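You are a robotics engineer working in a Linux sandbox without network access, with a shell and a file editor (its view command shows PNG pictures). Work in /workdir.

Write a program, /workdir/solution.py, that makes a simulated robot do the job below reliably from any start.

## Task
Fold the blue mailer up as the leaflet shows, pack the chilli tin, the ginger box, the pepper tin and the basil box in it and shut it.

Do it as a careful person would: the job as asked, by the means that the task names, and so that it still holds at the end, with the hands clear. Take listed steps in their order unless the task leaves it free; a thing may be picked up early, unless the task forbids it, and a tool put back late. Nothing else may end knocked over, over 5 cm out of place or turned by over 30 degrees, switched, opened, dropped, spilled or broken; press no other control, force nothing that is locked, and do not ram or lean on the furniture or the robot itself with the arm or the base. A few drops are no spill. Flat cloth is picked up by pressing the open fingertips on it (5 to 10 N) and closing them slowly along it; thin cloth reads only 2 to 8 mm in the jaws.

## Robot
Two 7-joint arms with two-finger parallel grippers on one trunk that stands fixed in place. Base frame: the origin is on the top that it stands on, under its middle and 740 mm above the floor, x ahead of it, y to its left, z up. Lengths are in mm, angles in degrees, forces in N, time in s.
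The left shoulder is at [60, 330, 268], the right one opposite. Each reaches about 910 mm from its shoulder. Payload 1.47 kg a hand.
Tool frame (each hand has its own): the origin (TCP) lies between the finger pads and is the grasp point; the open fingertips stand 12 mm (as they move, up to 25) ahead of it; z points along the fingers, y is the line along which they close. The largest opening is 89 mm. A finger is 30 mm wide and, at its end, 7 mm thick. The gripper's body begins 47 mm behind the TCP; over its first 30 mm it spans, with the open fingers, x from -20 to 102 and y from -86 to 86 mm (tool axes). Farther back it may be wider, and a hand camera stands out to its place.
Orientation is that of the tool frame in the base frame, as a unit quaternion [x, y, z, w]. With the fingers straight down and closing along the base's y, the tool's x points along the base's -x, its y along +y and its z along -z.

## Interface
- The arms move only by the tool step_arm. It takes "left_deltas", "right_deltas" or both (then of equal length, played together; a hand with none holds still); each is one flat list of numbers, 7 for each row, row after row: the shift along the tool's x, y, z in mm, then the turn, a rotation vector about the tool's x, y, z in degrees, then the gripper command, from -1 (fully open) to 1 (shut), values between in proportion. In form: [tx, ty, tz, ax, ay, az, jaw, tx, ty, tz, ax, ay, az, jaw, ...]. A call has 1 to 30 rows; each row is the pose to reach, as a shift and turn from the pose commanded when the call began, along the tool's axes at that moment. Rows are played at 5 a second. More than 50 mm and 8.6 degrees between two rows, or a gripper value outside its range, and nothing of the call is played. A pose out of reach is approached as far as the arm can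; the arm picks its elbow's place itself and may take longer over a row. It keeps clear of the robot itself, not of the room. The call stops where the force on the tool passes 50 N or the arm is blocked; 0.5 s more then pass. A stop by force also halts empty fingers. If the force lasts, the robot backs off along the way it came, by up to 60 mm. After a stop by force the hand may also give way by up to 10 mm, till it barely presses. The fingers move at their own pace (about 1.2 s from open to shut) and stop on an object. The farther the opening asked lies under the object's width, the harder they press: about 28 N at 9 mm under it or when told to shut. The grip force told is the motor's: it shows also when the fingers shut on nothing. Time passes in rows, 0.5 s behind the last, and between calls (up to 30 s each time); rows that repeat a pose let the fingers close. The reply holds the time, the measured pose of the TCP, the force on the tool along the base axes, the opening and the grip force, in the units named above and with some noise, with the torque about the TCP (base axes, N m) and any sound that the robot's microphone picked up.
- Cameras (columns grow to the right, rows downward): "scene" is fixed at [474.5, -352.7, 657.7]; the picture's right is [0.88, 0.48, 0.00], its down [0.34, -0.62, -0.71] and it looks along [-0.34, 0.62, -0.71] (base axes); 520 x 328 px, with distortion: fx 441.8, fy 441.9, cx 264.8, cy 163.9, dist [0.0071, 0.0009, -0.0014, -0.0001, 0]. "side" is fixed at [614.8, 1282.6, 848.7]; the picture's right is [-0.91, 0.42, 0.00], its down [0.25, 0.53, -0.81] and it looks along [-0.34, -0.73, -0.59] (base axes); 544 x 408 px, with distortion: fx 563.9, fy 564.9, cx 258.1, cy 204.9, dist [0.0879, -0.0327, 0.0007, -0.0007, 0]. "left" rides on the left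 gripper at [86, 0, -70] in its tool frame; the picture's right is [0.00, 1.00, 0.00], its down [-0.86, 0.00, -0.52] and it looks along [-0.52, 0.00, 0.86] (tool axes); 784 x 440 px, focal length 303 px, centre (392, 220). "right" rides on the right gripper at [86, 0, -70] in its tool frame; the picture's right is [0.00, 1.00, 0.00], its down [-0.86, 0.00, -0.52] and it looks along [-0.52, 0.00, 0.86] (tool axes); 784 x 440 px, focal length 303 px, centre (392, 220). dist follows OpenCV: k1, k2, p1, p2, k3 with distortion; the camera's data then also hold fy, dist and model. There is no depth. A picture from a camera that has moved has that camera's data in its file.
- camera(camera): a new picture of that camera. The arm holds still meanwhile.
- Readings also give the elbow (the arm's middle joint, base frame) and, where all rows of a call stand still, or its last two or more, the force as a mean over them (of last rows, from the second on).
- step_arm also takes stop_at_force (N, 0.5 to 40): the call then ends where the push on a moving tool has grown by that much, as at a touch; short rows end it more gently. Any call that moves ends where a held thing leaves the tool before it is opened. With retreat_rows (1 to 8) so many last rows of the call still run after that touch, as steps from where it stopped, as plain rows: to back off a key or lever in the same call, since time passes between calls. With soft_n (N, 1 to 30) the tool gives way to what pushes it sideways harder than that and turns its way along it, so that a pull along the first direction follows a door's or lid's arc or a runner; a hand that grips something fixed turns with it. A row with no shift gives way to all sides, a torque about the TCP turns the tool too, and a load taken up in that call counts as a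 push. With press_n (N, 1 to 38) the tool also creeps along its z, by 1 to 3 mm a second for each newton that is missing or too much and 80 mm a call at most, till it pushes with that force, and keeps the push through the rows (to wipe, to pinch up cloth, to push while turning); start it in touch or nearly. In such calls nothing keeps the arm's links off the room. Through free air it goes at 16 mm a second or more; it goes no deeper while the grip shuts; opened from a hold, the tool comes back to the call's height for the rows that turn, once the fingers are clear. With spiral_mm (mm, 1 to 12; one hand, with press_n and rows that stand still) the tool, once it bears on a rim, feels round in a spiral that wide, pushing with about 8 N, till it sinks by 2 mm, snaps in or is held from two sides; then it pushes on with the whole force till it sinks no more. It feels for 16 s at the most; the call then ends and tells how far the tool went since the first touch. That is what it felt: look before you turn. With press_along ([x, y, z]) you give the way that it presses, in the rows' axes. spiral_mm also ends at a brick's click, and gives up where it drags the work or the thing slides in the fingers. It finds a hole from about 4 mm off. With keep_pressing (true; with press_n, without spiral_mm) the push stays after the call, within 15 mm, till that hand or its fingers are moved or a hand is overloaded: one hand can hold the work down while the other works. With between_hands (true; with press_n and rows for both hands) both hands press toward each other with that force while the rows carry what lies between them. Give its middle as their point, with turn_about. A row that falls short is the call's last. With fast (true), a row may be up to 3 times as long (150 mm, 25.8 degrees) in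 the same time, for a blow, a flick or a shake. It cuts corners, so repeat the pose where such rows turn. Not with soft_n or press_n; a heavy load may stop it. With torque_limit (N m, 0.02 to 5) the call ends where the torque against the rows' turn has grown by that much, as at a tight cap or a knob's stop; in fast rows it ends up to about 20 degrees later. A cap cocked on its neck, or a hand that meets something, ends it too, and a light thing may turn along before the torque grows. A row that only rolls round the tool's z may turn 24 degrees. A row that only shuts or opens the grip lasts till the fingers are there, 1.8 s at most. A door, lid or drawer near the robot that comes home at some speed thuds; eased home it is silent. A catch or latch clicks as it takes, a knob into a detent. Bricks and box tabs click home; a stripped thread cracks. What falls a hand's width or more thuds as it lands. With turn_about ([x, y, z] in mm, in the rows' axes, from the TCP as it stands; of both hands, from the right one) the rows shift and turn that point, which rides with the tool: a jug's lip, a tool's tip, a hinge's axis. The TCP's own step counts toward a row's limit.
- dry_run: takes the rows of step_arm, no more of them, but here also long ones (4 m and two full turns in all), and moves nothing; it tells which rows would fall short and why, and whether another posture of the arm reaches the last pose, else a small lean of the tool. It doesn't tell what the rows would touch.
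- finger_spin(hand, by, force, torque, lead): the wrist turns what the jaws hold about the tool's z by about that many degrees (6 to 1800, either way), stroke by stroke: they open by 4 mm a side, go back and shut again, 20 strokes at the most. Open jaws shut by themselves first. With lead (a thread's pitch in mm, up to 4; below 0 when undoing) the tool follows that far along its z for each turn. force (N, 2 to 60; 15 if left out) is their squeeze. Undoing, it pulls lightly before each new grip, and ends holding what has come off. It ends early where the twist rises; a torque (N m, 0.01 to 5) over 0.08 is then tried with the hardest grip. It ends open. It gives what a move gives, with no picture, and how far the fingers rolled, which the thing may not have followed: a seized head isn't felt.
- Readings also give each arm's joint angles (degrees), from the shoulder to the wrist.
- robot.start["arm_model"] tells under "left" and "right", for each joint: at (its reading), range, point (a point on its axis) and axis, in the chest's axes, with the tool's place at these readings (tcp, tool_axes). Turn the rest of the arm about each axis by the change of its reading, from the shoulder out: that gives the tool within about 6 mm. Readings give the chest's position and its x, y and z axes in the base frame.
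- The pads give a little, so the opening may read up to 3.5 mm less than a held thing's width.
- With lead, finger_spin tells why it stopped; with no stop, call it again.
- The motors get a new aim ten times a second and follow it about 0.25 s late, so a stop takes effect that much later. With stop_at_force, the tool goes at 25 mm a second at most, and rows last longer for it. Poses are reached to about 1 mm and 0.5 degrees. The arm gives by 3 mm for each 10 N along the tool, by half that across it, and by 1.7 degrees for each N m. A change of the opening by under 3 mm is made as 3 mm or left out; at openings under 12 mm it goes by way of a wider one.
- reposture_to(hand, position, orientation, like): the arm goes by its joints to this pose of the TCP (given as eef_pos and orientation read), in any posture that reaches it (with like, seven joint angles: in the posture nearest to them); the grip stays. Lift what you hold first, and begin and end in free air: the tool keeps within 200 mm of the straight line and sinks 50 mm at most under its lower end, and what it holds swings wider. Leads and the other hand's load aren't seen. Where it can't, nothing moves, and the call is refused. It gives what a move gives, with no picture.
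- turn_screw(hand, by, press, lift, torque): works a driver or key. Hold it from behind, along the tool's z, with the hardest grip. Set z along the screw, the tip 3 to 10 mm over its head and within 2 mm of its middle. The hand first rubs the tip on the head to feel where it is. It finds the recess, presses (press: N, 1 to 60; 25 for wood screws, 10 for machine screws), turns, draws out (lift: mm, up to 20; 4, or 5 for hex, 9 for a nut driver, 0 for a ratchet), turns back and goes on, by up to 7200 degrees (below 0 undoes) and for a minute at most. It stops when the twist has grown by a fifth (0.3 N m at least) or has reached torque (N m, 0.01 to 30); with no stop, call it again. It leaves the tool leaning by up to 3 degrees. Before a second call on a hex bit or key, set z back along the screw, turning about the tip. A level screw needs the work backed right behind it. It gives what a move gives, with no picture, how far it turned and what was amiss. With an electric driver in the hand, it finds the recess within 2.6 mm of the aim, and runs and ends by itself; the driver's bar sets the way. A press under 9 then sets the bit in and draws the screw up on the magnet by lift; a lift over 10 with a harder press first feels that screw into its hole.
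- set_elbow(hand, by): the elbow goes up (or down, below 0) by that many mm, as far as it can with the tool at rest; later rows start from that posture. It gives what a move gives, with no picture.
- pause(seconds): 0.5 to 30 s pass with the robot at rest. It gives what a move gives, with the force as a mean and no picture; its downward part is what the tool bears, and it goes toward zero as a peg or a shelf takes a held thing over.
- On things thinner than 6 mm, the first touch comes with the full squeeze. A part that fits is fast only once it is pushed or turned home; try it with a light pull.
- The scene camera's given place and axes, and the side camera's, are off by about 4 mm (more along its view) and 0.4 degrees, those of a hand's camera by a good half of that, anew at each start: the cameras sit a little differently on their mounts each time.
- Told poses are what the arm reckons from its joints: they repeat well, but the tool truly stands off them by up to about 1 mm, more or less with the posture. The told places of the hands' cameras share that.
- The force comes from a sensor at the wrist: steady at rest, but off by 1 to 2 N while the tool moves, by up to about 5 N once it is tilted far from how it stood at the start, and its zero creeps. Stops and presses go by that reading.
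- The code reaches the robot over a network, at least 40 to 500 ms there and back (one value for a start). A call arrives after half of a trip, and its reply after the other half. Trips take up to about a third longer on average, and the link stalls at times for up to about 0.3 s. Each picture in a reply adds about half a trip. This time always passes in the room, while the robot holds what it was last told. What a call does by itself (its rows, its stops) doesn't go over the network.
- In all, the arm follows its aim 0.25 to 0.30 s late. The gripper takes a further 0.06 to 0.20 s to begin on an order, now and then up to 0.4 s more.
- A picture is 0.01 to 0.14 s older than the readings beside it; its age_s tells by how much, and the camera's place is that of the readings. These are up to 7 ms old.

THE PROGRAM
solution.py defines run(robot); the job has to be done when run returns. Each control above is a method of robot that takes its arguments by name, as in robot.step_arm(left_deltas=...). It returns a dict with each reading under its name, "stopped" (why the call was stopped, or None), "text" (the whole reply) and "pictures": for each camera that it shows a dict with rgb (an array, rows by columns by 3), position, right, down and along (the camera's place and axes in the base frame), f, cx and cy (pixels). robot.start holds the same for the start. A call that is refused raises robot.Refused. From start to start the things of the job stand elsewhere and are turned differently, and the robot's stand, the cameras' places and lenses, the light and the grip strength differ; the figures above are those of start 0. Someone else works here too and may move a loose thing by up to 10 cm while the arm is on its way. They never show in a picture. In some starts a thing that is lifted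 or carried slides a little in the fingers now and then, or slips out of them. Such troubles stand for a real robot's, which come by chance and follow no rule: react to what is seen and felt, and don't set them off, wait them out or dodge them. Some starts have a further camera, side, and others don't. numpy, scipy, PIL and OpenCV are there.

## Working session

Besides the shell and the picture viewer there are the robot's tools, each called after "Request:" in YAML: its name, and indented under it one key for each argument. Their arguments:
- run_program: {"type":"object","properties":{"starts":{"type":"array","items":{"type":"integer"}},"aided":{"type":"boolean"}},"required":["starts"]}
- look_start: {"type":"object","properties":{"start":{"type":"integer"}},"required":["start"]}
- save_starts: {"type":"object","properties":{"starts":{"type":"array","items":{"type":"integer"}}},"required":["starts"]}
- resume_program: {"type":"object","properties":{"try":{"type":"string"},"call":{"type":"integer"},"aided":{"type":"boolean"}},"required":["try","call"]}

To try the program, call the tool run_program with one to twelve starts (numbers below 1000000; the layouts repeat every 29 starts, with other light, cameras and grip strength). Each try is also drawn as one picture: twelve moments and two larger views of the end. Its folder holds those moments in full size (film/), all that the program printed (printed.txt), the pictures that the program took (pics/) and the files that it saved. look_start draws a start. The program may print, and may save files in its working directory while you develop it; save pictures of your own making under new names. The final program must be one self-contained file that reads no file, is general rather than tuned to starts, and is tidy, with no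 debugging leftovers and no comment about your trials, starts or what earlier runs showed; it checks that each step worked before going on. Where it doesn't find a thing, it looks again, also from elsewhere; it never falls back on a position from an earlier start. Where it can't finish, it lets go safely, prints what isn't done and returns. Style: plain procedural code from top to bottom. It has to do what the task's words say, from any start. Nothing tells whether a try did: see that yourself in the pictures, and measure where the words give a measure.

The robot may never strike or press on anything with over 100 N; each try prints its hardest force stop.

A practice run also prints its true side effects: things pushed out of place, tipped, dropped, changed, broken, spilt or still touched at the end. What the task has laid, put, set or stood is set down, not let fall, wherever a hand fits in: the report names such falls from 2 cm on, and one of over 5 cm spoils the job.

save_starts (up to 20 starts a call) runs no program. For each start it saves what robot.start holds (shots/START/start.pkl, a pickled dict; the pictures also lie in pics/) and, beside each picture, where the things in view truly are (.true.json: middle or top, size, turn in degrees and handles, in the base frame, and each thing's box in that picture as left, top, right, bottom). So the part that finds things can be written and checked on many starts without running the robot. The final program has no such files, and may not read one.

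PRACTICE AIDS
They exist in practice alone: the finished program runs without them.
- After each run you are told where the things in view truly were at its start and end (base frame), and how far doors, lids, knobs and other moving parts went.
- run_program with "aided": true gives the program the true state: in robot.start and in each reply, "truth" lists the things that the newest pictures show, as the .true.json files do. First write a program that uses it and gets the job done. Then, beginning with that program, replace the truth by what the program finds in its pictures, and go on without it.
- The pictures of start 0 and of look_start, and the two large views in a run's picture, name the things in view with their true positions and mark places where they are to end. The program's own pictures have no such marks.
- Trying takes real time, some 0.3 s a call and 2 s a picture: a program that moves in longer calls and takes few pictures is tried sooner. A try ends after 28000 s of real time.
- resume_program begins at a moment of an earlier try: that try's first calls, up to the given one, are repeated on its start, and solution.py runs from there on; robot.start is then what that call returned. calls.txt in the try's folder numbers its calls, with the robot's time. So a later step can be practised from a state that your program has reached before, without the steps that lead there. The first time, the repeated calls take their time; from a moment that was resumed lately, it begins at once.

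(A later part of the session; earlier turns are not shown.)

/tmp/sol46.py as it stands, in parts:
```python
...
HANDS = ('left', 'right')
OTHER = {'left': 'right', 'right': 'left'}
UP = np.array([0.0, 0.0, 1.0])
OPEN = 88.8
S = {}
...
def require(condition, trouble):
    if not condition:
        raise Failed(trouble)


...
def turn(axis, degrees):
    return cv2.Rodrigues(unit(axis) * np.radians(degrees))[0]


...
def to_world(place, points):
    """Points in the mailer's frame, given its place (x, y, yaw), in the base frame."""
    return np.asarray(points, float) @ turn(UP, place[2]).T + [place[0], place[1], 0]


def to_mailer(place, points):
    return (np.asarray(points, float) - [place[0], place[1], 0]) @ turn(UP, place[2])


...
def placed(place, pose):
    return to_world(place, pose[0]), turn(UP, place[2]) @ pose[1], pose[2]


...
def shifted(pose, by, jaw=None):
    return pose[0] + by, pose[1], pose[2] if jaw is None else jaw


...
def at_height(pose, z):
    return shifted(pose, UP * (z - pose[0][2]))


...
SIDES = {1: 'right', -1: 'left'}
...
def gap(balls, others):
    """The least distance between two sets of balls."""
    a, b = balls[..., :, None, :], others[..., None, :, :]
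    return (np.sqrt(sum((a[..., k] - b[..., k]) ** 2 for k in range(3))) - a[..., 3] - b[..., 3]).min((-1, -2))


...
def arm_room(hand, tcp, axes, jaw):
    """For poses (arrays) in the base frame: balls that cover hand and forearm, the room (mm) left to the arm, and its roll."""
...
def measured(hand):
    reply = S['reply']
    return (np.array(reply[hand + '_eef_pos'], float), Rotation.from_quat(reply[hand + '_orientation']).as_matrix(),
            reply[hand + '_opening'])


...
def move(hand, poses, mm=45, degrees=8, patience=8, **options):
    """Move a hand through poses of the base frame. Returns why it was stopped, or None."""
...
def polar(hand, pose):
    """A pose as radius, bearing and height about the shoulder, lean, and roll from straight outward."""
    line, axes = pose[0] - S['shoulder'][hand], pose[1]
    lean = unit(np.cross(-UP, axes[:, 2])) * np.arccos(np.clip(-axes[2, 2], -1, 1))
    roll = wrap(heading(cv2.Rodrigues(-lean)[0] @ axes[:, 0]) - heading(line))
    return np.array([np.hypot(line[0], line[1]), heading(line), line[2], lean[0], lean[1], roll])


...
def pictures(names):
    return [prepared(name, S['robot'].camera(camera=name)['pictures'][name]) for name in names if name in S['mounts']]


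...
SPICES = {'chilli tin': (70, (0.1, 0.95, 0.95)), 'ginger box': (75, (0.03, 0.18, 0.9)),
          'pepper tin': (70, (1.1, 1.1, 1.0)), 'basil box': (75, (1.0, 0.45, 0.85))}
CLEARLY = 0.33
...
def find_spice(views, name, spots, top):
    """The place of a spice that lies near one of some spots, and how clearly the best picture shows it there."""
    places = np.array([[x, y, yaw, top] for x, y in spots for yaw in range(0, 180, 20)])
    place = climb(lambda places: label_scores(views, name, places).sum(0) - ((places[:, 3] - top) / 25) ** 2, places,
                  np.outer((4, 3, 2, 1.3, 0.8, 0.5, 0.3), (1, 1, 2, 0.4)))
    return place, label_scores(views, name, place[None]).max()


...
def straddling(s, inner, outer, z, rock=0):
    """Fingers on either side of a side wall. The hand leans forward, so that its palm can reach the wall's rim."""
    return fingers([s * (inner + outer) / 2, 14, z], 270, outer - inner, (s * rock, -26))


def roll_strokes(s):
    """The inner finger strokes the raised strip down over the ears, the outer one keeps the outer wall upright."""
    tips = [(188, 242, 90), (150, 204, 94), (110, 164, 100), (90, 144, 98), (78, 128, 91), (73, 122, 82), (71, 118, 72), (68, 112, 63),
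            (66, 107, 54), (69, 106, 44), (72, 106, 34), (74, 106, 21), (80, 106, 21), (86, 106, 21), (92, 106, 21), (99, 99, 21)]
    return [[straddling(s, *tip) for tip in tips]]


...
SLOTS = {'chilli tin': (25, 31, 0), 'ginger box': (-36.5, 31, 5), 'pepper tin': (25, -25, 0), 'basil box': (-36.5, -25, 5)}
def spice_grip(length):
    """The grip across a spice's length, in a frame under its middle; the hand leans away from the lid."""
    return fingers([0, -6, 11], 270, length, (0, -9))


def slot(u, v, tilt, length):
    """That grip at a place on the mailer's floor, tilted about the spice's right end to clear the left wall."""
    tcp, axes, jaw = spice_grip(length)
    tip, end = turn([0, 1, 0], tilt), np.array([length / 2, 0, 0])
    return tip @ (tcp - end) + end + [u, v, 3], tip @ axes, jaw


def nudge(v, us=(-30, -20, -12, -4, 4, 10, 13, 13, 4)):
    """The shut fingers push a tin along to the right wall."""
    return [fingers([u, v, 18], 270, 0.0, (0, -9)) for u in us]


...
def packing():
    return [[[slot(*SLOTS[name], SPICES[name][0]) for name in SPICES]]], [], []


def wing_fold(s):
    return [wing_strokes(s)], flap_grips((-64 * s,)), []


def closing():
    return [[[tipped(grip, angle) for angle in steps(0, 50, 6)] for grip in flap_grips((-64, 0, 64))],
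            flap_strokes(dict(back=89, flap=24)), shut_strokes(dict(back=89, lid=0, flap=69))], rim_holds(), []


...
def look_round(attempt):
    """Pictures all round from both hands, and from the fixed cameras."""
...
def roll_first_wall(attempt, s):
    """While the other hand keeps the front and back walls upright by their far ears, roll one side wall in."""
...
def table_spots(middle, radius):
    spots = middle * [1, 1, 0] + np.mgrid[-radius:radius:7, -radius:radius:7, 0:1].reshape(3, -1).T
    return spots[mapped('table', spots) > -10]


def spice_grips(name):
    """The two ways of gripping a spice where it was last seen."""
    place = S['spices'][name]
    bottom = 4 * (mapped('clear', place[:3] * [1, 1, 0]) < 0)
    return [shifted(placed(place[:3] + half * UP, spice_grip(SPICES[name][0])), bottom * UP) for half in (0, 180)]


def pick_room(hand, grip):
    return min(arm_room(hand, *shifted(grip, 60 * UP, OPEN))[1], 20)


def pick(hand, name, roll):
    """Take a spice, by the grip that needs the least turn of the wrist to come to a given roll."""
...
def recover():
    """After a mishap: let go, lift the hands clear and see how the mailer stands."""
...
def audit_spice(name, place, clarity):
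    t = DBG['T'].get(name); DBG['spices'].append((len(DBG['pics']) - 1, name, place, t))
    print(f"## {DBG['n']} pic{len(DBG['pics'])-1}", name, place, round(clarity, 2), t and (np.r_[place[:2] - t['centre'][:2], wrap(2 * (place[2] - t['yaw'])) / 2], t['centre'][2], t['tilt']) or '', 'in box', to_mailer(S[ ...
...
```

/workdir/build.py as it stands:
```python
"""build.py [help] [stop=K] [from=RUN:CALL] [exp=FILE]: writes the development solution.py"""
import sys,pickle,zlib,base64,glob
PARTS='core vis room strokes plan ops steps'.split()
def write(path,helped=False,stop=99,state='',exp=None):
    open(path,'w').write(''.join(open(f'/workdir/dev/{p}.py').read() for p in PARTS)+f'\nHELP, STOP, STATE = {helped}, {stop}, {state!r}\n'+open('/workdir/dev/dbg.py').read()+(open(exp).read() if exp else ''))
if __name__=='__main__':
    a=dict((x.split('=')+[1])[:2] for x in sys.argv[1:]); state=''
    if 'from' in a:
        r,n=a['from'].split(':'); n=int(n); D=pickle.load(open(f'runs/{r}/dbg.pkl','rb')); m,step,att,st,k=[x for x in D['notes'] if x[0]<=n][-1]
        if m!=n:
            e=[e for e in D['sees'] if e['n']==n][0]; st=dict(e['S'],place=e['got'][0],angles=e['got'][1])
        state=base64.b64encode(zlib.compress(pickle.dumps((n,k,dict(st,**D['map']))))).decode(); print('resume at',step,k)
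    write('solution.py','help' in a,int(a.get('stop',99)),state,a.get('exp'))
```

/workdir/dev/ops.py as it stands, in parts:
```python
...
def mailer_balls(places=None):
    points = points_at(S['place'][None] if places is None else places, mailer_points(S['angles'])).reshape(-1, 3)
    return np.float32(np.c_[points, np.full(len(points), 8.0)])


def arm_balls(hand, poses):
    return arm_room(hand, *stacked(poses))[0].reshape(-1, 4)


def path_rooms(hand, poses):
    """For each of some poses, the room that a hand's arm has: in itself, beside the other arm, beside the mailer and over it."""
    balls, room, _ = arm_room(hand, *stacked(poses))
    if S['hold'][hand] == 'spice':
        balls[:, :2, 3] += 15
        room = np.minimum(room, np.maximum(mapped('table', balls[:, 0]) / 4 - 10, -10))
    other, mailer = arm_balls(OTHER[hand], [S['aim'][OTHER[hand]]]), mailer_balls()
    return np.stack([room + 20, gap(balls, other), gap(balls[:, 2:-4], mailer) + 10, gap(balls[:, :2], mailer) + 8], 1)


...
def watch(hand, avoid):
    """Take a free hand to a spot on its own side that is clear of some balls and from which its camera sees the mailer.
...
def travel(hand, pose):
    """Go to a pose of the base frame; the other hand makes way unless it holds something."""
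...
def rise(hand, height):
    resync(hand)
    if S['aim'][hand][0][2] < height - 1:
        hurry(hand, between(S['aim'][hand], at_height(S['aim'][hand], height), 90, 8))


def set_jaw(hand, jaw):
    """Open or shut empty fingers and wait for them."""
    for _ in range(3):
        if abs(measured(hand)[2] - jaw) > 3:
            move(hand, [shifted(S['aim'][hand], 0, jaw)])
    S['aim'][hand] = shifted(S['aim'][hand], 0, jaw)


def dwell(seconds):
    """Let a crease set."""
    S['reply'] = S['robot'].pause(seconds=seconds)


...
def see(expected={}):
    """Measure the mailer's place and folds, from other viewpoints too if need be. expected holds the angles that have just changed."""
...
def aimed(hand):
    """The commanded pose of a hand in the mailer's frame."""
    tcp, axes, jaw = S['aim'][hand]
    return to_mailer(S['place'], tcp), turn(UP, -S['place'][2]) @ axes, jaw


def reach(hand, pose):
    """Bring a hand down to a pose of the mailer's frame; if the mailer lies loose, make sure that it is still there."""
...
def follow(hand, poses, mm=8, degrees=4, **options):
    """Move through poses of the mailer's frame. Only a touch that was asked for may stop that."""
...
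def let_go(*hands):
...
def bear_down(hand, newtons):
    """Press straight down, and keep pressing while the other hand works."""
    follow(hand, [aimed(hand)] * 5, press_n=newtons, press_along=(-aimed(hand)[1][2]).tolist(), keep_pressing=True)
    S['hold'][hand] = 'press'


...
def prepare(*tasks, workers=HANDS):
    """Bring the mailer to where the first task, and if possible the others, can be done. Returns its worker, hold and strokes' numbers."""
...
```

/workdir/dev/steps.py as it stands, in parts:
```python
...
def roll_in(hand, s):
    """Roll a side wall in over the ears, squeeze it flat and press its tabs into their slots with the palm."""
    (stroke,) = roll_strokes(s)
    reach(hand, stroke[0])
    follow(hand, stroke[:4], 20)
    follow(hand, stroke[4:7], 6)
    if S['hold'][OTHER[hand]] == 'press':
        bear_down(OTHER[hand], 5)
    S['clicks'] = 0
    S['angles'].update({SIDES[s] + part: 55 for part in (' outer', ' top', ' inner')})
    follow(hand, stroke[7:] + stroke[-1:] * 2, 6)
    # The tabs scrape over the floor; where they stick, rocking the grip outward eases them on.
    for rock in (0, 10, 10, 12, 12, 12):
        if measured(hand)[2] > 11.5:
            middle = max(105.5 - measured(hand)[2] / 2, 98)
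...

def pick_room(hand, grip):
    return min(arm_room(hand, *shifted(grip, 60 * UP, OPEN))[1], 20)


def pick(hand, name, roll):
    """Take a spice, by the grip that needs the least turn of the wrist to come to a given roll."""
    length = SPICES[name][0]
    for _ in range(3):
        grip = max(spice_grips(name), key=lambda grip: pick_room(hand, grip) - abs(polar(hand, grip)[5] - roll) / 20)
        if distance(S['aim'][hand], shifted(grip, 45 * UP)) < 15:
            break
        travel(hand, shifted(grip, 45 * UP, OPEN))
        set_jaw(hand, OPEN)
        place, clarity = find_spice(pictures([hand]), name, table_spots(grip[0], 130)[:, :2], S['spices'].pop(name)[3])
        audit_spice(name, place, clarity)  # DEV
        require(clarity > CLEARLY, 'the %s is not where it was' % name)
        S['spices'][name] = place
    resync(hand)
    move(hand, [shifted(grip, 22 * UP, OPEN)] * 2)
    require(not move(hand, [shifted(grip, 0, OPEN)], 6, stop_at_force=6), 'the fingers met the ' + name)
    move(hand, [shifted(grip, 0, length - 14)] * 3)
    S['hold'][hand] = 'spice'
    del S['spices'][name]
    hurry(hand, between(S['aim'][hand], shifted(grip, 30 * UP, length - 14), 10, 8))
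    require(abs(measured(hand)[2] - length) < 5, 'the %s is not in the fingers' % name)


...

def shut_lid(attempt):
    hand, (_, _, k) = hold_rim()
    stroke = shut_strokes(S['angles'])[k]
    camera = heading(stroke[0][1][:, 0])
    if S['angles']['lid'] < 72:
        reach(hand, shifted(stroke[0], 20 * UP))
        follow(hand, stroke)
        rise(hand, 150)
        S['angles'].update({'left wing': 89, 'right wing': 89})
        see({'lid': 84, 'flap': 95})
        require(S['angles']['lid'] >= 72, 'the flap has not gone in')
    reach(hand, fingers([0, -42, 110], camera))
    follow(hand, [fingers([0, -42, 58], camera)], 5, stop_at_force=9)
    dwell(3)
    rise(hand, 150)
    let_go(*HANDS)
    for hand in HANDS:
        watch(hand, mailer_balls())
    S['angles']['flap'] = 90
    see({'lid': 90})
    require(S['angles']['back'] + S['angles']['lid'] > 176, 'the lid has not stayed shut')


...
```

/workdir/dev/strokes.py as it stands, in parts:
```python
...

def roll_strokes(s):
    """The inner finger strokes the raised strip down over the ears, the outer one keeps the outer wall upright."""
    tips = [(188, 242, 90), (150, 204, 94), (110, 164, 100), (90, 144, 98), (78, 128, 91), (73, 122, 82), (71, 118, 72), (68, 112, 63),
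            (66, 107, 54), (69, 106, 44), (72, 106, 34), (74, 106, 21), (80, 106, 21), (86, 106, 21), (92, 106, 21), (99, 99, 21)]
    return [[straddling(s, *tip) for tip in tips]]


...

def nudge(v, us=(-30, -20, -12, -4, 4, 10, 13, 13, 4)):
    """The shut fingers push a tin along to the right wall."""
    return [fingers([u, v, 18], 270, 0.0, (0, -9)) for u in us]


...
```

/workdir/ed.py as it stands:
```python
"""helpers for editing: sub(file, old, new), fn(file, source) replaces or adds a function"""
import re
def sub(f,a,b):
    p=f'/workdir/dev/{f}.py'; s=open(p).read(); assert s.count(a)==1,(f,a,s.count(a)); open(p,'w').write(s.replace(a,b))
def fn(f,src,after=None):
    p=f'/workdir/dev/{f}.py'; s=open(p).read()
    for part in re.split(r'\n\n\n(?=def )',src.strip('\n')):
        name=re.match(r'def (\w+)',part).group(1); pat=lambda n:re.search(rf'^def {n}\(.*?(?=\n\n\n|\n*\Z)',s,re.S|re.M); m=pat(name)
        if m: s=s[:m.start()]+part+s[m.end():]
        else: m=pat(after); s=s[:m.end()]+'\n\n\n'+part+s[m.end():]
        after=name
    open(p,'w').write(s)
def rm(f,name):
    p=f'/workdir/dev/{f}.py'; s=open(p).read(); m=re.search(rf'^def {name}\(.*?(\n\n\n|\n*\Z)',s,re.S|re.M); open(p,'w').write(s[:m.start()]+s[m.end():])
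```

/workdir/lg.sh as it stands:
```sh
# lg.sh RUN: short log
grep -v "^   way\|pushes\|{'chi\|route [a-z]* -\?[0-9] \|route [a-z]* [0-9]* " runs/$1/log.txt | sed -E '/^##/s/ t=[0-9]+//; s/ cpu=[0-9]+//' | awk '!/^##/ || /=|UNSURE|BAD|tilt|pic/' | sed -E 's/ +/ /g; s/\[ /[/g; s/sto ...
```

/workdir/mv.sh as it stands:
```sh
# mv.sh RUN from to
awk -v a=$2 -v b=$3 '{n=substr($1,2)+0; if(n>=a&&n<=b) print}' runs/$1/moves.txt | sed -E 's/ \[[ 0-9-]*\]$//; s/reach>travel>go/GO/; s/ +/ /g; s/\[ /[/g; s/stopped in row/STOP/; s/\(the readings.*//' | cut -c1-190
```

View /tmp/m.png

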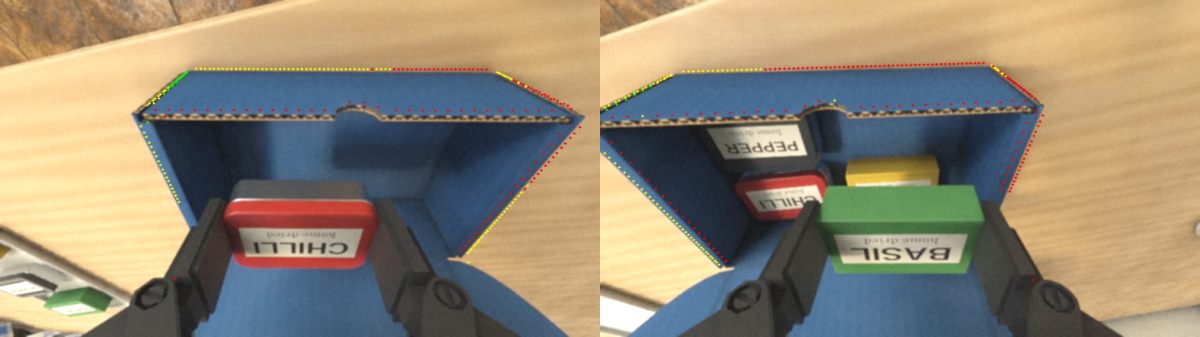

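```bash
cd /workdir && export OMP_NUM_THREADS=1 OPENBLAS_NUM_THREADS=1 && python - <<'E'
from ed import *
sub('strokes',"us=(-30, -20, -12, -4, 4, 10, 13, 13, 4)","us=(-30, -20, -12, -5, 2, 7, 9.5, 9.5, 2)")
sub('steps',"""    (stroke,) = roll_strokes(s)
    reach(hand, stroke[0])
""","""    (stroke,) = roll_strokes(s)
    if S['angles'][SIDES[s] + ' top'] + S['angles'][SIDES[s] + ' inner'] > 68:
        stroke[:7] = catch_stroke(s)
    reach(hand, stroke[0])
""")
fn('strokes','''def catch_stroke(s):
    """The fingers gather up a side wall that has sprung back half rolled."""
    return [straddling(s, *tip) for tip in ((98, 176, 125, 30), (98, 176, 90, 30), (98, 176, 62, 30), (80, 158, 62, 30), (42, 118, 70, 30),
                                            (55, 113, 70, 20), (64, 112, 67, 8))]''','roll_strokes')
fn('steps','''def pick_room(hand, grip):
    over = shifted(grip, 60 * UP, OPEN)
    return min(arm_room(hand, *over)[1], gap(arm_balls(hand, [shifted(grip, 0, OPEN), over]), mailer_balls()) + 20, 20)''')
sub('steps',"""    S['hold'][hand] = 'spice'
    del""","""    S['hold'][hand], S['taken at'] = 'spice', grip
    del""")
fn('steps','''def slide_in_fingers(hand, name):
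    """How far a held spice has slid toward the mailer's back."""
    length = SPICES[name][0]
    require(abs(measured(hand)[2] - length) < 5, 'the %s has left the fingers' % name)
    tcp, axes, _ = spice_grip(length)
    top = measured(hand)[0] + measured(hand)[1] @ axes.T @ (23 * UP - tcp)
    place, clarity = find_spice(pictures([hand]), name, table_spots(top, 21)[:, :2], top[2])
    print('   in fingers', (place[[0, 1, 3]] - top) @ turn(UP, S['place'][2]), round(clarity, 2))  # DEV
    slide = (place[[0, 1, 3]] - top) @ turn(UP, S['place'][2])[:, 1]
    return slide if clarity > CLEARLY and 3.5 < abs(slide) < 20 else 0.0


def spice_in_mailer(views, name):
    """Where a spice lies on the mailer's floor (u, v, yaw), or None."""
    place, clarity = find_spice(views, name, table_spots(to_world(S['place'], np.zeros(3)), 100)[:, :2], 25)
    audit_spice(name, place, clarity)  # DEV
    u, v, _ = to_mailer(S['place'], place[:3])
    return (u, v, place[2] - S['place'][2]) if clarity > CLEARLY and abs(u) < 85 and abs(v) < 50 else None


def pack(attempt, name):
    length = SPICES[name][0]
    if name not in S['spices']:
        place, clarity = find_spice(look_round(attempt), name, table_spots(np.zeros(3), 1000)[:, :2], 24)
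        require(clarity > CLEARLY, 'the %s is not in sight' % name)
        S['spices'][name] = place
    rooms = {hand: max(pick_room(hand, grip) for grip in spice_grips(name)) for hand in HANDS}
    print('   pick rooms', *map(round, rooms.values()))  # DEV
    hand = prepare(packing(), wing_fold(1), wing_fold(-1), closing(), workers=[hand for hand in HANDS if rooms[hand] > max(rooms.values()) - 5])[0]
    let_go(*HANDS)
    grip = shifted(slot(*SLOTS[name], length), 0, length - 14)
    pick(hand, name, polar(hand, placed(S['place'], grip))[5])
    reach(hand, shifted(grip, [0, -20 - grip[0][1], 80]))
    grip = shifted(grip, [0, -slide_in_fingers(hand, name), 0])
    for shift in (0, -6, 6, -12, 12):
        follow(hand, [shifted(aimed(hand), 4 * UP), at_height(shifted(grip, [0, shift, 0]), aimed(hand)[0][2] + 4)], 20)
        follow(hand, [shifted(grip, [0, shift, -1])], 5, stop_at_force=5)
        if aimed(hand)[0][2] < grip[0][2] + 15:
            break
    require(aimed(hand)[0][2] < grip[0][2] + 32, 'the %s does not go into the mailer' % name)
    S['hold'][hand] = None
    follow(hand, [shifted(aimed(hand), 0, length + 4)] * 2)
    follow(hand, [shifted(aimed(hand), 16 * UP)])
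    S['packed'].append(name)
    if SLOTS[name][0] > 0:
        stroke = nudge(SLOTS[name][1])
        follow(hand, [shifted(stroke[-1], 16 * UP)])
        set_jaw(hand, 0.0)
        follow(hand, [shifted(stroke[0], 16 * UP)] * 2 + stroke, 25)
    rise(hand, 150)
    spice_in_mailer(pictures([hand]), name)''','pick')
fn('steps','''def set_down(hand):
    """Put a held spice back where it was taken or, failing that, down on what lies below."""
    if measured(hand)[2] > S['aim'][hand][2] + 6:
        try:
            travel(hand, shifted(S['taken at'], 35 * UP, S['aim'][hand][2]))
        except (Failed, S['robot'].Refused) as trouble:
            print('set down: %s' % trouble)
        move(hand, [at_height(S['aim'][hand], S['taken at'][0][2] - 4)], 5, stop_at_force=5)
        set_jaw(hand, OPEN)
    S['hold'][hand] = None''','shut_lid')
sub('steps',"""        if S['hold'][hand] == 'spice':
            S['hold'][hand] = None
        if 'place'""","""        if S['hold'][hand] == 'spice':
            set_down(hand)
        if 'place'""")
E
cat > dev/x1.py <<'E'
def main():
    hand = [h for h in HANDS if not S['hold'][h]][0]; s = S['first side']
    (stroke,) = roll_strokes(s)
    reach(hand, stroke[0])
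    follow(hand, stroke[:4], 20)
    follow(hand, stroke[4:7], 6)
    bear_down(OTHER[hand], 5)
    follow(hand, stroke[7:-1], 6); dwell(3)
    S['angles'].update({SIDES[s] + part: 55 for part in (' outer', ' top', ' inner')})
    recover()
    see({name: angle for name, angle in S['angles'].items() if name != 'floor'})
    roll_first_wall(1, s)
E
python build.py help from=048_start0:371 exp=dev/x1.py
```

```text
resume at roll_first_wall 8
```

Request:
resume_program:
  try: "048_start0"
  call: 371
  aided: true

```text
start 0: the program ran to its end; ended at 563 s after 16 calls; force stops 0; side effects: parcel left side is still touched; parcel left roll is still touched; parcel left inner is still touched; picture: runs/061_start0/film.png
truly, at the start (base frame, mm): blue mailer middle [214.0, 170.0, 2.0], turned 56.0 degrees; chilli tin middle [342.0, 600.0, 15.0], turned 97.0 degrees; blue mailer inside top [211.0, 172.0, 3.0], turned 56.0 degrees; ginger box middle [262.0, 590.0, 15.0], turned 97.0 degrees; pepper tin middle [183.0, 580.0, 15.0], turned 97.0 degrees; basil box middle [103.0, 570.0, 15.0], turned 97.0 degrees; green napkin middle [203.0, 836.0, 18.0], its own corners [[233.0, 820.0, 1.0], [243.0, 941.0, 10.0], [107.0, 831.0, 51.0], [133.0, 759.0, 1.0]], 30% lying open; blue checked towel middle [-76.0, 843.0, 16.0], its own corners [[58.0, 832.0, 1.0], [13.0, 906.0, 5.0], [-216.0, 831.0, 3.0], [-114.0, 706.0, 1.0]], 30% lying open; white parts tray middle [223.0, 585.0, 6.0], turned 97.0 degrees; blue mailer front wall middle [291.0, 119.0, 2.0], turned to 0.0 degrees (shut 90.0, open 0.0); blue mailer right front ear middle [361.0, 226.0, 2.0], turned to -0.0 degrees (shut 90.0, open 0.0); blue mailer left front ear middle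 [220.0, 13.0, 2.0], turned to -0.0 degrees (shut 90.0, open 0.0); blue mailer right outer wall middle [289.0, 283.0, 2.0], turned to 0.0 degrees (shut 90.0, open 0.0); blue mailer right wall top middle [308.0, 312.0, 2.0], turned to 0.0 degrees (shut 90.0, open 0.0); blue mailer left outer wall middle [139.0, 58.0, 2.0], turned to 0.0 degrees (shut 90.0, open 0.0); blue mailer right inner wall middle [327.0, 340.0, 2.0], turned to 0.0 degrees (shut 90.0, open 0.0)
truly, at the end (base frame, mm): blue mailer middle [467.0, -109.0, 172.0], turned 14.0 degrees; chilli tin middle [342.0, 600.0, 15.0], turned 97.0 degrees; ginger box middle [262.0, 590.0, 15.0], turned 97.0 degrees; pepper tin middle [183.0, 580.0, 15.0], turned 97.0 degrees; basil box middle [103.0, 570.0, 15.0], turned 97.0 degrees; blue mailer left inner wall middle [374.0, -110.0, 211.0], turned to 106.7 degrees (shut 90.0, open 0.0); blue mailer left outer wall middle [365.0, -114.0, 209.0], turned to 89.6 degrees (shut 90.0, open 0.0); blue mailer left wall top middle [367.0, -94.0, 236.0], turned to 66.8 degrees (shut 90.0, open 0.0); blue mailer left front ear middle [378.0, -142.0, 232.0], turned to 89.5 degrees (shut 90.0, open 0.0); blue mailer left lid wing middle [330.0, -2.0, 239.0], turned to -1.4 degrees (shut 90.0, open 0.0); blue mailer front wall middle [482.0, -141.0, 234.0], turned to 83.0 degrees (shut 90.0, open 0.0); blue mailer back wall middle [449.0, -39.0, 160.0], turned to 82.8 degrees (shut 90.0, open 0.0); blue mailer lid middle [441.0, 24.0, 225.0], turned to -1.9 degrees (shut 90.0, open 0.0); blue mailer tuck flap middle [434.0, 85.0, 288.0], turned to 1.2 degrees (shut 90.0, open 0.0); blue mailer right back ear middle [557.0, -35.0, 165.0], turned to 78.9 degrees (shut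 90.0, open 0.0); blue mailer right front ear middle [579.0, -95.0, 209.0], turned to 73.7 degrees (shut 90.0, open 0.0)
truly, parts that move: blue mailer front wall turns from 90 (shut) to 0 (open) degrees: 0 at the start, 0 to 92.2 on the way, 83 at the end; blue mailer right front ear turns from 90 (shut) to 0 (open) degrees: -0 at the start, -0 to 86.5 on the way, 73.7 at the end; blue mailer left front ear turns from 90 (shut) to 0 (open) degrees: -0 at the start, -0 to 89.6 on the way, 89.5 at the end; blue mailer right outer wall turns from 90 (shut) to 0 (open) degrees: 0 at the start, 0 to 0.3 on the way, 0.1 at the end; blue mailer right wall top turns from 90 (shut) to 0 (open) degrees: 0 at the start, -0.2 to 0.3 on the way, 0.3 at the end; blue mailer left outer wall turns from 90 (shut) to 0 (open) degrees: 0 at the start, 0 to 89.7 on the way, 89.6 at the end; blue mailer right inner wall turns from 90 (shut) to 0 (open) degrees: 0 at the start, 0 to 0.2 on the way, 0.2 at the end; blue mailer right back ear turns from 90 (shut) to 0 (open) degrees: 82.3 at the start, 78.9 to 82.3 on the way, 78.9 at the end
```

```bash
cd /workdir && r=$(ls runs | tail -1); sh lg.sh $r | sed -E 's/ (lbe|lfe|rbe|rfe)=[0-9]+\.[0-9]//g'; sh mv.sh $r 378 999 | grep -v GO | grep "roll_in\|rise\|let_go"
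```

```text
## 387 see0 [-152.3 252.3 71.3] s36.4 5/571 UNSURE BAD tilt 36 front=92/83 back=93/83 rfe=86/74 rbe=82/79 rw=-4 lfe=86/90 lbe=80/90 lo=55/90 lt=55/67 li=55/107
 plan -150 right (([102, 3.1, 79.5]), 0) [0 0]
FAILED the arms have no room at the mailer
end 387 562.3 12
 #379 t=556 l recover>let_go tip [101.2 3. 59.7] F [0.8 -0.4 0.1] oF [-1. -0.1 -0.1] op 20.0 
 #380 t=557 l recover>rise tip [101.4 2.7 144.1] F [0.8 -0.5 0.4] oF [-1. -0.4 -0.1] op 20.0 
 #381 t=558 r recover>rise tip [-99.8 13.7 146.2] F [-0.9 -0.6 -1.1] oF [0.7 -0.2 0.5] op 16.4 g6 
```

```bash
cd /workdir && python - <<'E'
from ed import *
fn('steps','''def recover():
    """After a mishap: let go, the holding hand last, and take the hands clear to where they see the mailer."""
    S['waiting'] = None
    for hand in sorted(HANDS, key=lambda hand: bool(S['hold'][hand])):
        if S['hold'][hand] == 'spice':
            set_down(hand)
        elif S['hold'][hand]:
            let_go(hand)
        elif 1.2 < measured(hand)[2] < 50:
            set_jaw(hand, 60.0)
        rise(hand, 170)
    for hand in HANDS if 'place' in S else ():
        watch(hand, mailer_balls())''')
E
python build.py from=048_start0:371 exp=dev/x1.py
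```

```text
resume at roll_first_wall 8
```

Request:
resume_program:
  try: "048_start0"
  call: 371
  aided: true

```text
start 0: the program ran to its end; ended at 669 s after 72 calls; force stops 0; side effects: parcel right front ear is still touched; parcel right back ear is still touched; parcel right dust is still touched; picture: runs/062_start0/film.png
truly, at the start (base frame, mm): blue mailer middle [214.0, 170.0, 2.0], turned 56.0 degrees; chilli tin middle [342.0, 600.0, 15.0], turned 97.0 degrees; blue mailer inside top [211.0, 172.0, 3.0], turned 56.0 degrees; ginger box middle [262.0, 590.0, 15.0], turned 97.0 degrees; pepper tin middle [183.0, 580.0, 15.0], turned 97.0 degrees; basil box middle [103.0, 570.0, 15.0], turned 97.0 degrees; green napkin middle [203.0, 836.0, 18.0], its own corners [[233.0, 820.0, 1.0], [243.0, 941.0, 10.0], [107.0, 831.0, 51.0], [133.0, 759.0, 1.0]], 30% lying open; blue checked towel middle [-76.0, 843.0, 16.0], its own corners [[58.0, 832.0, 1.0], [13.0, 906.0, 5.0], [-216.0, 831.0, 3.0], [-114.0, 706.0, 1.0]], 30% lying open; white parts tray middle [223.0, 585.0, 6.0], turned 97.0 degrees; blue mailer front wall middle [291.0, 119.0, 2.0], turned to 0.0 degrees (shut 90.0, open 0.0); blue mailer right front ear middle [361.0, 226.0, 2.0], turned to -0.0 degrees (shut 90.0, open 0.0); blue mailer left front ear middle [220.0, 13.0, 2.0], turned to -0.0 degrees (shut 90.0, open 0.0); blue mailer right outer wall middle [289.0, 283.0, 2.0], turned to 0.0 degrees (shut 90.0, open 0.0); blue mailer right wall top middle [308.0, 312.0, 2.0], turned to 0.0 degrees (shut 90.0, open 0.0); blue mailer left outer wall middle [139.0, 58.0, 2.0], turned to 0.0 degrees (shut 90.0, open 0.0); blue mailer right inner wall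 middle [327.0, 340.0, 2.0], turned to 0.0 degrees (shut 90.0, open 0.0)
truly, at the end (base frame, mm): blue mailer middle [317.0, 128.0, 3.0], turned 78.0 degrees; chilli tin middle [342.0, 600.0, 15.0], turned 97.0 degrees; blue mailer inside top [313.0, 129.0, 4.0], turned 78.0 degrees; ginger box middle [262.0, 590.0, 15.0], turned 97.0 degrees; pepper tin middle [183.0, 580.0, 15.0], turned 97.0 degrees; basil box middle [103.0, 570.0, 15.0], turned 97.0 degrees; blue mailer right back ear middle [305.0, 241.0, 31.0], turned to 72.3 degrees (shut 90.0, open 0.0); blue mailer right front ear middle [371.0, 225.0, 31.0], turned to 78.9 degrees (shut 90.0, open 0.0); blue mailer right outer wall middle [344.0, 260.0, 2.0], turned to 1.1 degrees (shut 90.0, open 0.0); blue mailer left lid wing middle [233.0, 29.0, 128.0], turned to -1.4 degrees (shut 90.0, open 0.0); blue mailer right lid wing middle [279.0, 255.0, 125.0], turned to -1.5 degrees (shut 90.0, open 0.0); blue mailer right wall top middle [351.0, 295.0, 2.0], turned to -0.2 degrees (shut 90.0, open 0.0); blue mailer left inner wall middle [295.0, 18.0, 69.0], turned to 73.8 degrees (shut 90.0, open 0.0); blue mailer right inner wall middle [358.0, 328.0, 2.0], turned to 0.1 degrees (shut 90.0, open 0.0); blue mailer left wall top middle [289.0, -11.0, 57.0], turned to 37.1 degrees (shut 90.0, open 0.0); blue mailer lid middle [257.0, 142.0, 125.0], turned to -1.7 degrees (shut 90.0, open 0.0)
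truly, parts that move: blue mailer front wall turns from 90 (shut) to 0 (open) degrees: 0 at the start, 0 to 92.2 on the way, 92.2 at the end; blue mailer right front ear turns from 90 (shut) to 0 (open) degrees: -0 at the start, -0 to 86.5 on the way, 78.9 at the end; blue mailer left front ear turns from 90 (shut) to 0 (open) degrees: -0 at the start, -0 to 92.4 on the way, 88.3 at the end; blue mailer right outer wall turns from 90 (shut) to 0 (open) degrees: 0 at the start, 0 to 4.1 on the way, 1.1 at the end; blue mailer right wall top turns from 90 (shut) to 0 (open) degrees: 0 at the start, -0.2 to 0 on the way, -0.2 at the end; blue mailer left outer wall turns from 90 (shut) to 0 (open) degrees: 0 at the start, 0 to 90.5 on the way, 51.5 at the end; blue mailer right inner wall turns from 90 (shut) to 0 (open) degrees: 0 at the start, 0 to 0.2 on the way, 0.1 at the end; blue mailer right back ear turns from 90 (shut) to 0 (open) degrees: 82.3 at the start, 71.1 to 82.3 on the way, 72.3 at the end
```

```bash
cd /workdir && r=$(ls runs | tail -1); sh lg.sh $r | sed -E 's/ (lbe|lfe|rbe|rfe)=[0-9]+\.[0-9]//g'; sh mv.sh $r 378 999 | grep -v GO | grep "roll_in\|rise\|let_go"
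```

```text
## 388 see0 [-1.7 1. 0.3] front=80/80 back=77 rfe=83/83 rbe=78/78 lfe=84/86 lbe=76 lw=-4 lo=51/50 lt=73/40 li=34/56
 plan 20 right (([102, 3.1, 79.5]), 0) [0 0]
## 394 see1 [-1.7 1.1 0.3] lbe=76/83 lt=72/40 li=32/56
## 403 see2 [-2.4 0.7 -0.1] lbe=75/82 lt=72/40 li=32/56
## 408 see3 [-3.2 -0.3 -0.1] lbe=76/82 lt=72/40 li=32/56
## 415 see4 [-2.4 -0. 0.1] back=93 lt=72/40 li=32/56
## 421 see5 [-1.2 -0.6 0.7] front=92/92 li=34/56
PEEK flat 432 ([319.0, 132.0, 2.0], 79.0, 0) li=121.6 lo=90.5 lt=57.9
PEEK slid 440 ([320.0, 133.0, 2.0], 79.0, 0) li=109.4 lo=89.9 lt=69.5
FAILED the tabs of the left wall have not clicked home
end 443 669.1 37
 #380 t=558 r recover>rise tip [-98.8 12.2 150.6] F [-0.7 -0.1 -0.2] oF [1.2 -0.5 5.7] op 60.0 
 #381 t=559 l recover>let_go tip [102.2 3.2 60.5] F [1. -0.4 0.3] oF [-0.9 0.3 0.2] op 20.0 
 #382 t=560 l recover>rise tip [101.7 3.1 143.4] F [0.3 -0.6 0.3] oF [-0.9 0.1 0.2] op 20.0 
 #416 t=624 r roll_first_wall>let_go tip [-70. -92.7 28.6] F [-0.8 -0.9 0.4] oF [0.7 -1.6 14.3] op 72.4 
 #417 t=625 r roll_first_wall>let_go>rise tip [-69.8 -92. 104.8] F [-0.7 -1. -0.1] oF [1. -1.8 14.6] op 72.4 
 #424 t=633 r roll_first_wall>roll_in tip [-118.6 14.1 61.6] F [-1.1 -1.3 0.2] oF [1.3 -0.7 16.7] op 78.4 
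 #425 t=636 r roll_first_wall>roll_in tip [-87.2 13.1 69.2] F [-2.3 0.5 1.3] oF [5.5 -0.6 16.1] op 58.4 g27 
 #426 t=638 l roll_first_wall>roll_in>bear_down tip [101.4 1.4 40. ] F [0.4 -2.7 4.7] oF [-0.5 0.2 0.6] op 21.6 
 #427 t=642 r roll_first_wall>roll_in tip [-83.5 10.4 42.8] F [11.1 3.7 30.6] oF [0.4 -2.5 4.7] op 57.6 g26 
 #428 t=643 r roll_first_wall>roll_in tip [-83.1 10.4 41.3] F [12.1 3.2 28.2] oF [0.1 -2.3 5. ] op 57.2 g24 
 #429 t=646 r roll_first_wall>roll_in tip [-88.6 9.8 36.1] F [3.4 1.4 24.4] oF [1. -0.4 7.6] op 54.4 g23 
 #430 t=649 r roll_first_wall>roll_in tip [-100.1 14.7 18.7] F [-2.7 -0.8 0.1] oF [1.3 -1.5 5. ] op 9.2 g25 STOP 8 (right hand): the held thing left the tool 
 #431 t=650 r roll_first_wall>roll_in tip [-97.9 14.2 20.2] F [-2.6 -0.5 -0.8] oF [1.5 -1.1 5.2] op 9.2 g25 
 #433 t=653 r roll_first_wall>roll_in tip [-98.3 13.7 18.2] F [-11.6 5.4 31.3] oF [0.9 -1.4 5. ] op 9.2 g25 
 #434 t=655 r roll_first_wall>roll_in tip [-96.8 12. 14.2] F [-4.9 1.6 17.5] oF [1. -1.3 5.1] op 12.0 g2 
 #435 t=656 r roll_first_wall>roll_in tip [-96.4 11.1 13.2] F [-8.6 3.1 26.6] oF [1.2 -1.3 5.1] op 12.4 g3 
 #436 t=658 r roll_first_wall>roll_in tip [-97.9 12.2 13.8] F [-0.2 -2.2 3.6] oF [1.3 -2.3 5.3] op 9.6 g25 
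 #437 t=661 r roll_first_wall>roll_in tip [-97.5 12.5 13.2] F [-14.8 6.1 38.2] oF [1.7 -1.7 4.3] op 9.6 g25 
 #438 t=663 r roll_first_wall>roll_in tip [-95.2 11. 12.1] F [-9.9 6.1 32.6] oF [0.6 -1.3 4.9] op 12.4 g3 
 #439 t=664 r roll_first_wall>roll_in tip [-94.4 10.2 11.7] F [-8.1 5.9 31.1] oF [1. -1.1 4.9] op 15.2 
 #441 t=667 r roll_first_wall>roll_in tip [-99.2 14. 18.3] F [-0.2 0.1 0.8] oF [0.7 -1.3 5.4] op 40.4 
 #442 t=668 r roll_first_wall>roll_in tip [-100.2 14.1 100.2] F [-1.1 -0.7 0.1] oF [0.5 -0.5 4.5] op 40.4 
 #443 t=669 r roll_first_wall>roll_in>rise tip [-99.3 13.6 148.6] F [-0.9 -0.7 0.1] oF [0.6 -0.5 4.5] op 40.4 
```

```bash
cd /workdir && cat pk.py | head -20; python pk.py 062_start0 432 440; python pk.py 060_start0 387 433; python - <<'E'
import cv2,numpy as np,subprocess
fs=subprocess.check_output('python pk.py 062_start0 432 440; python pk.py 060_start0 387 433',shell=True,text=True).split()
ims=[cv2.resize(cv2.imread(f)[120:440,232:552],(480,480),interpolation=cv2.INTER_CUBIC) for f in fs]
cv2.imwrite('/tmp/m.png',np.uint8(np.clip(np.hstack(ims[1:])*1.7,0,255)))
E
```

```text
"""pk.py RUN CALL...: picture files taken at these calls"""
import sys,pickle,glob,os
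d=glob.glob('runs/'+sys.argv[1])[0]; D=pickle.load(open(d+'/dbg.pkl','rb')); F=sorted(glob.glob(d+'/pics/*.png'),key=lambda f:int(os.path.basename(f).split('_')[0]))[-len(D['pics']):]
print(*[f for f,p in zip(F,D['pics']) if str(p[3]) in sys.argv[2:]])
runs/062_start0/pics/474_right.png runs/062_start0/pics/483_right.png
runs/060_start0/pics/429_right.png runs/060_start0/pics/475_left.png
```

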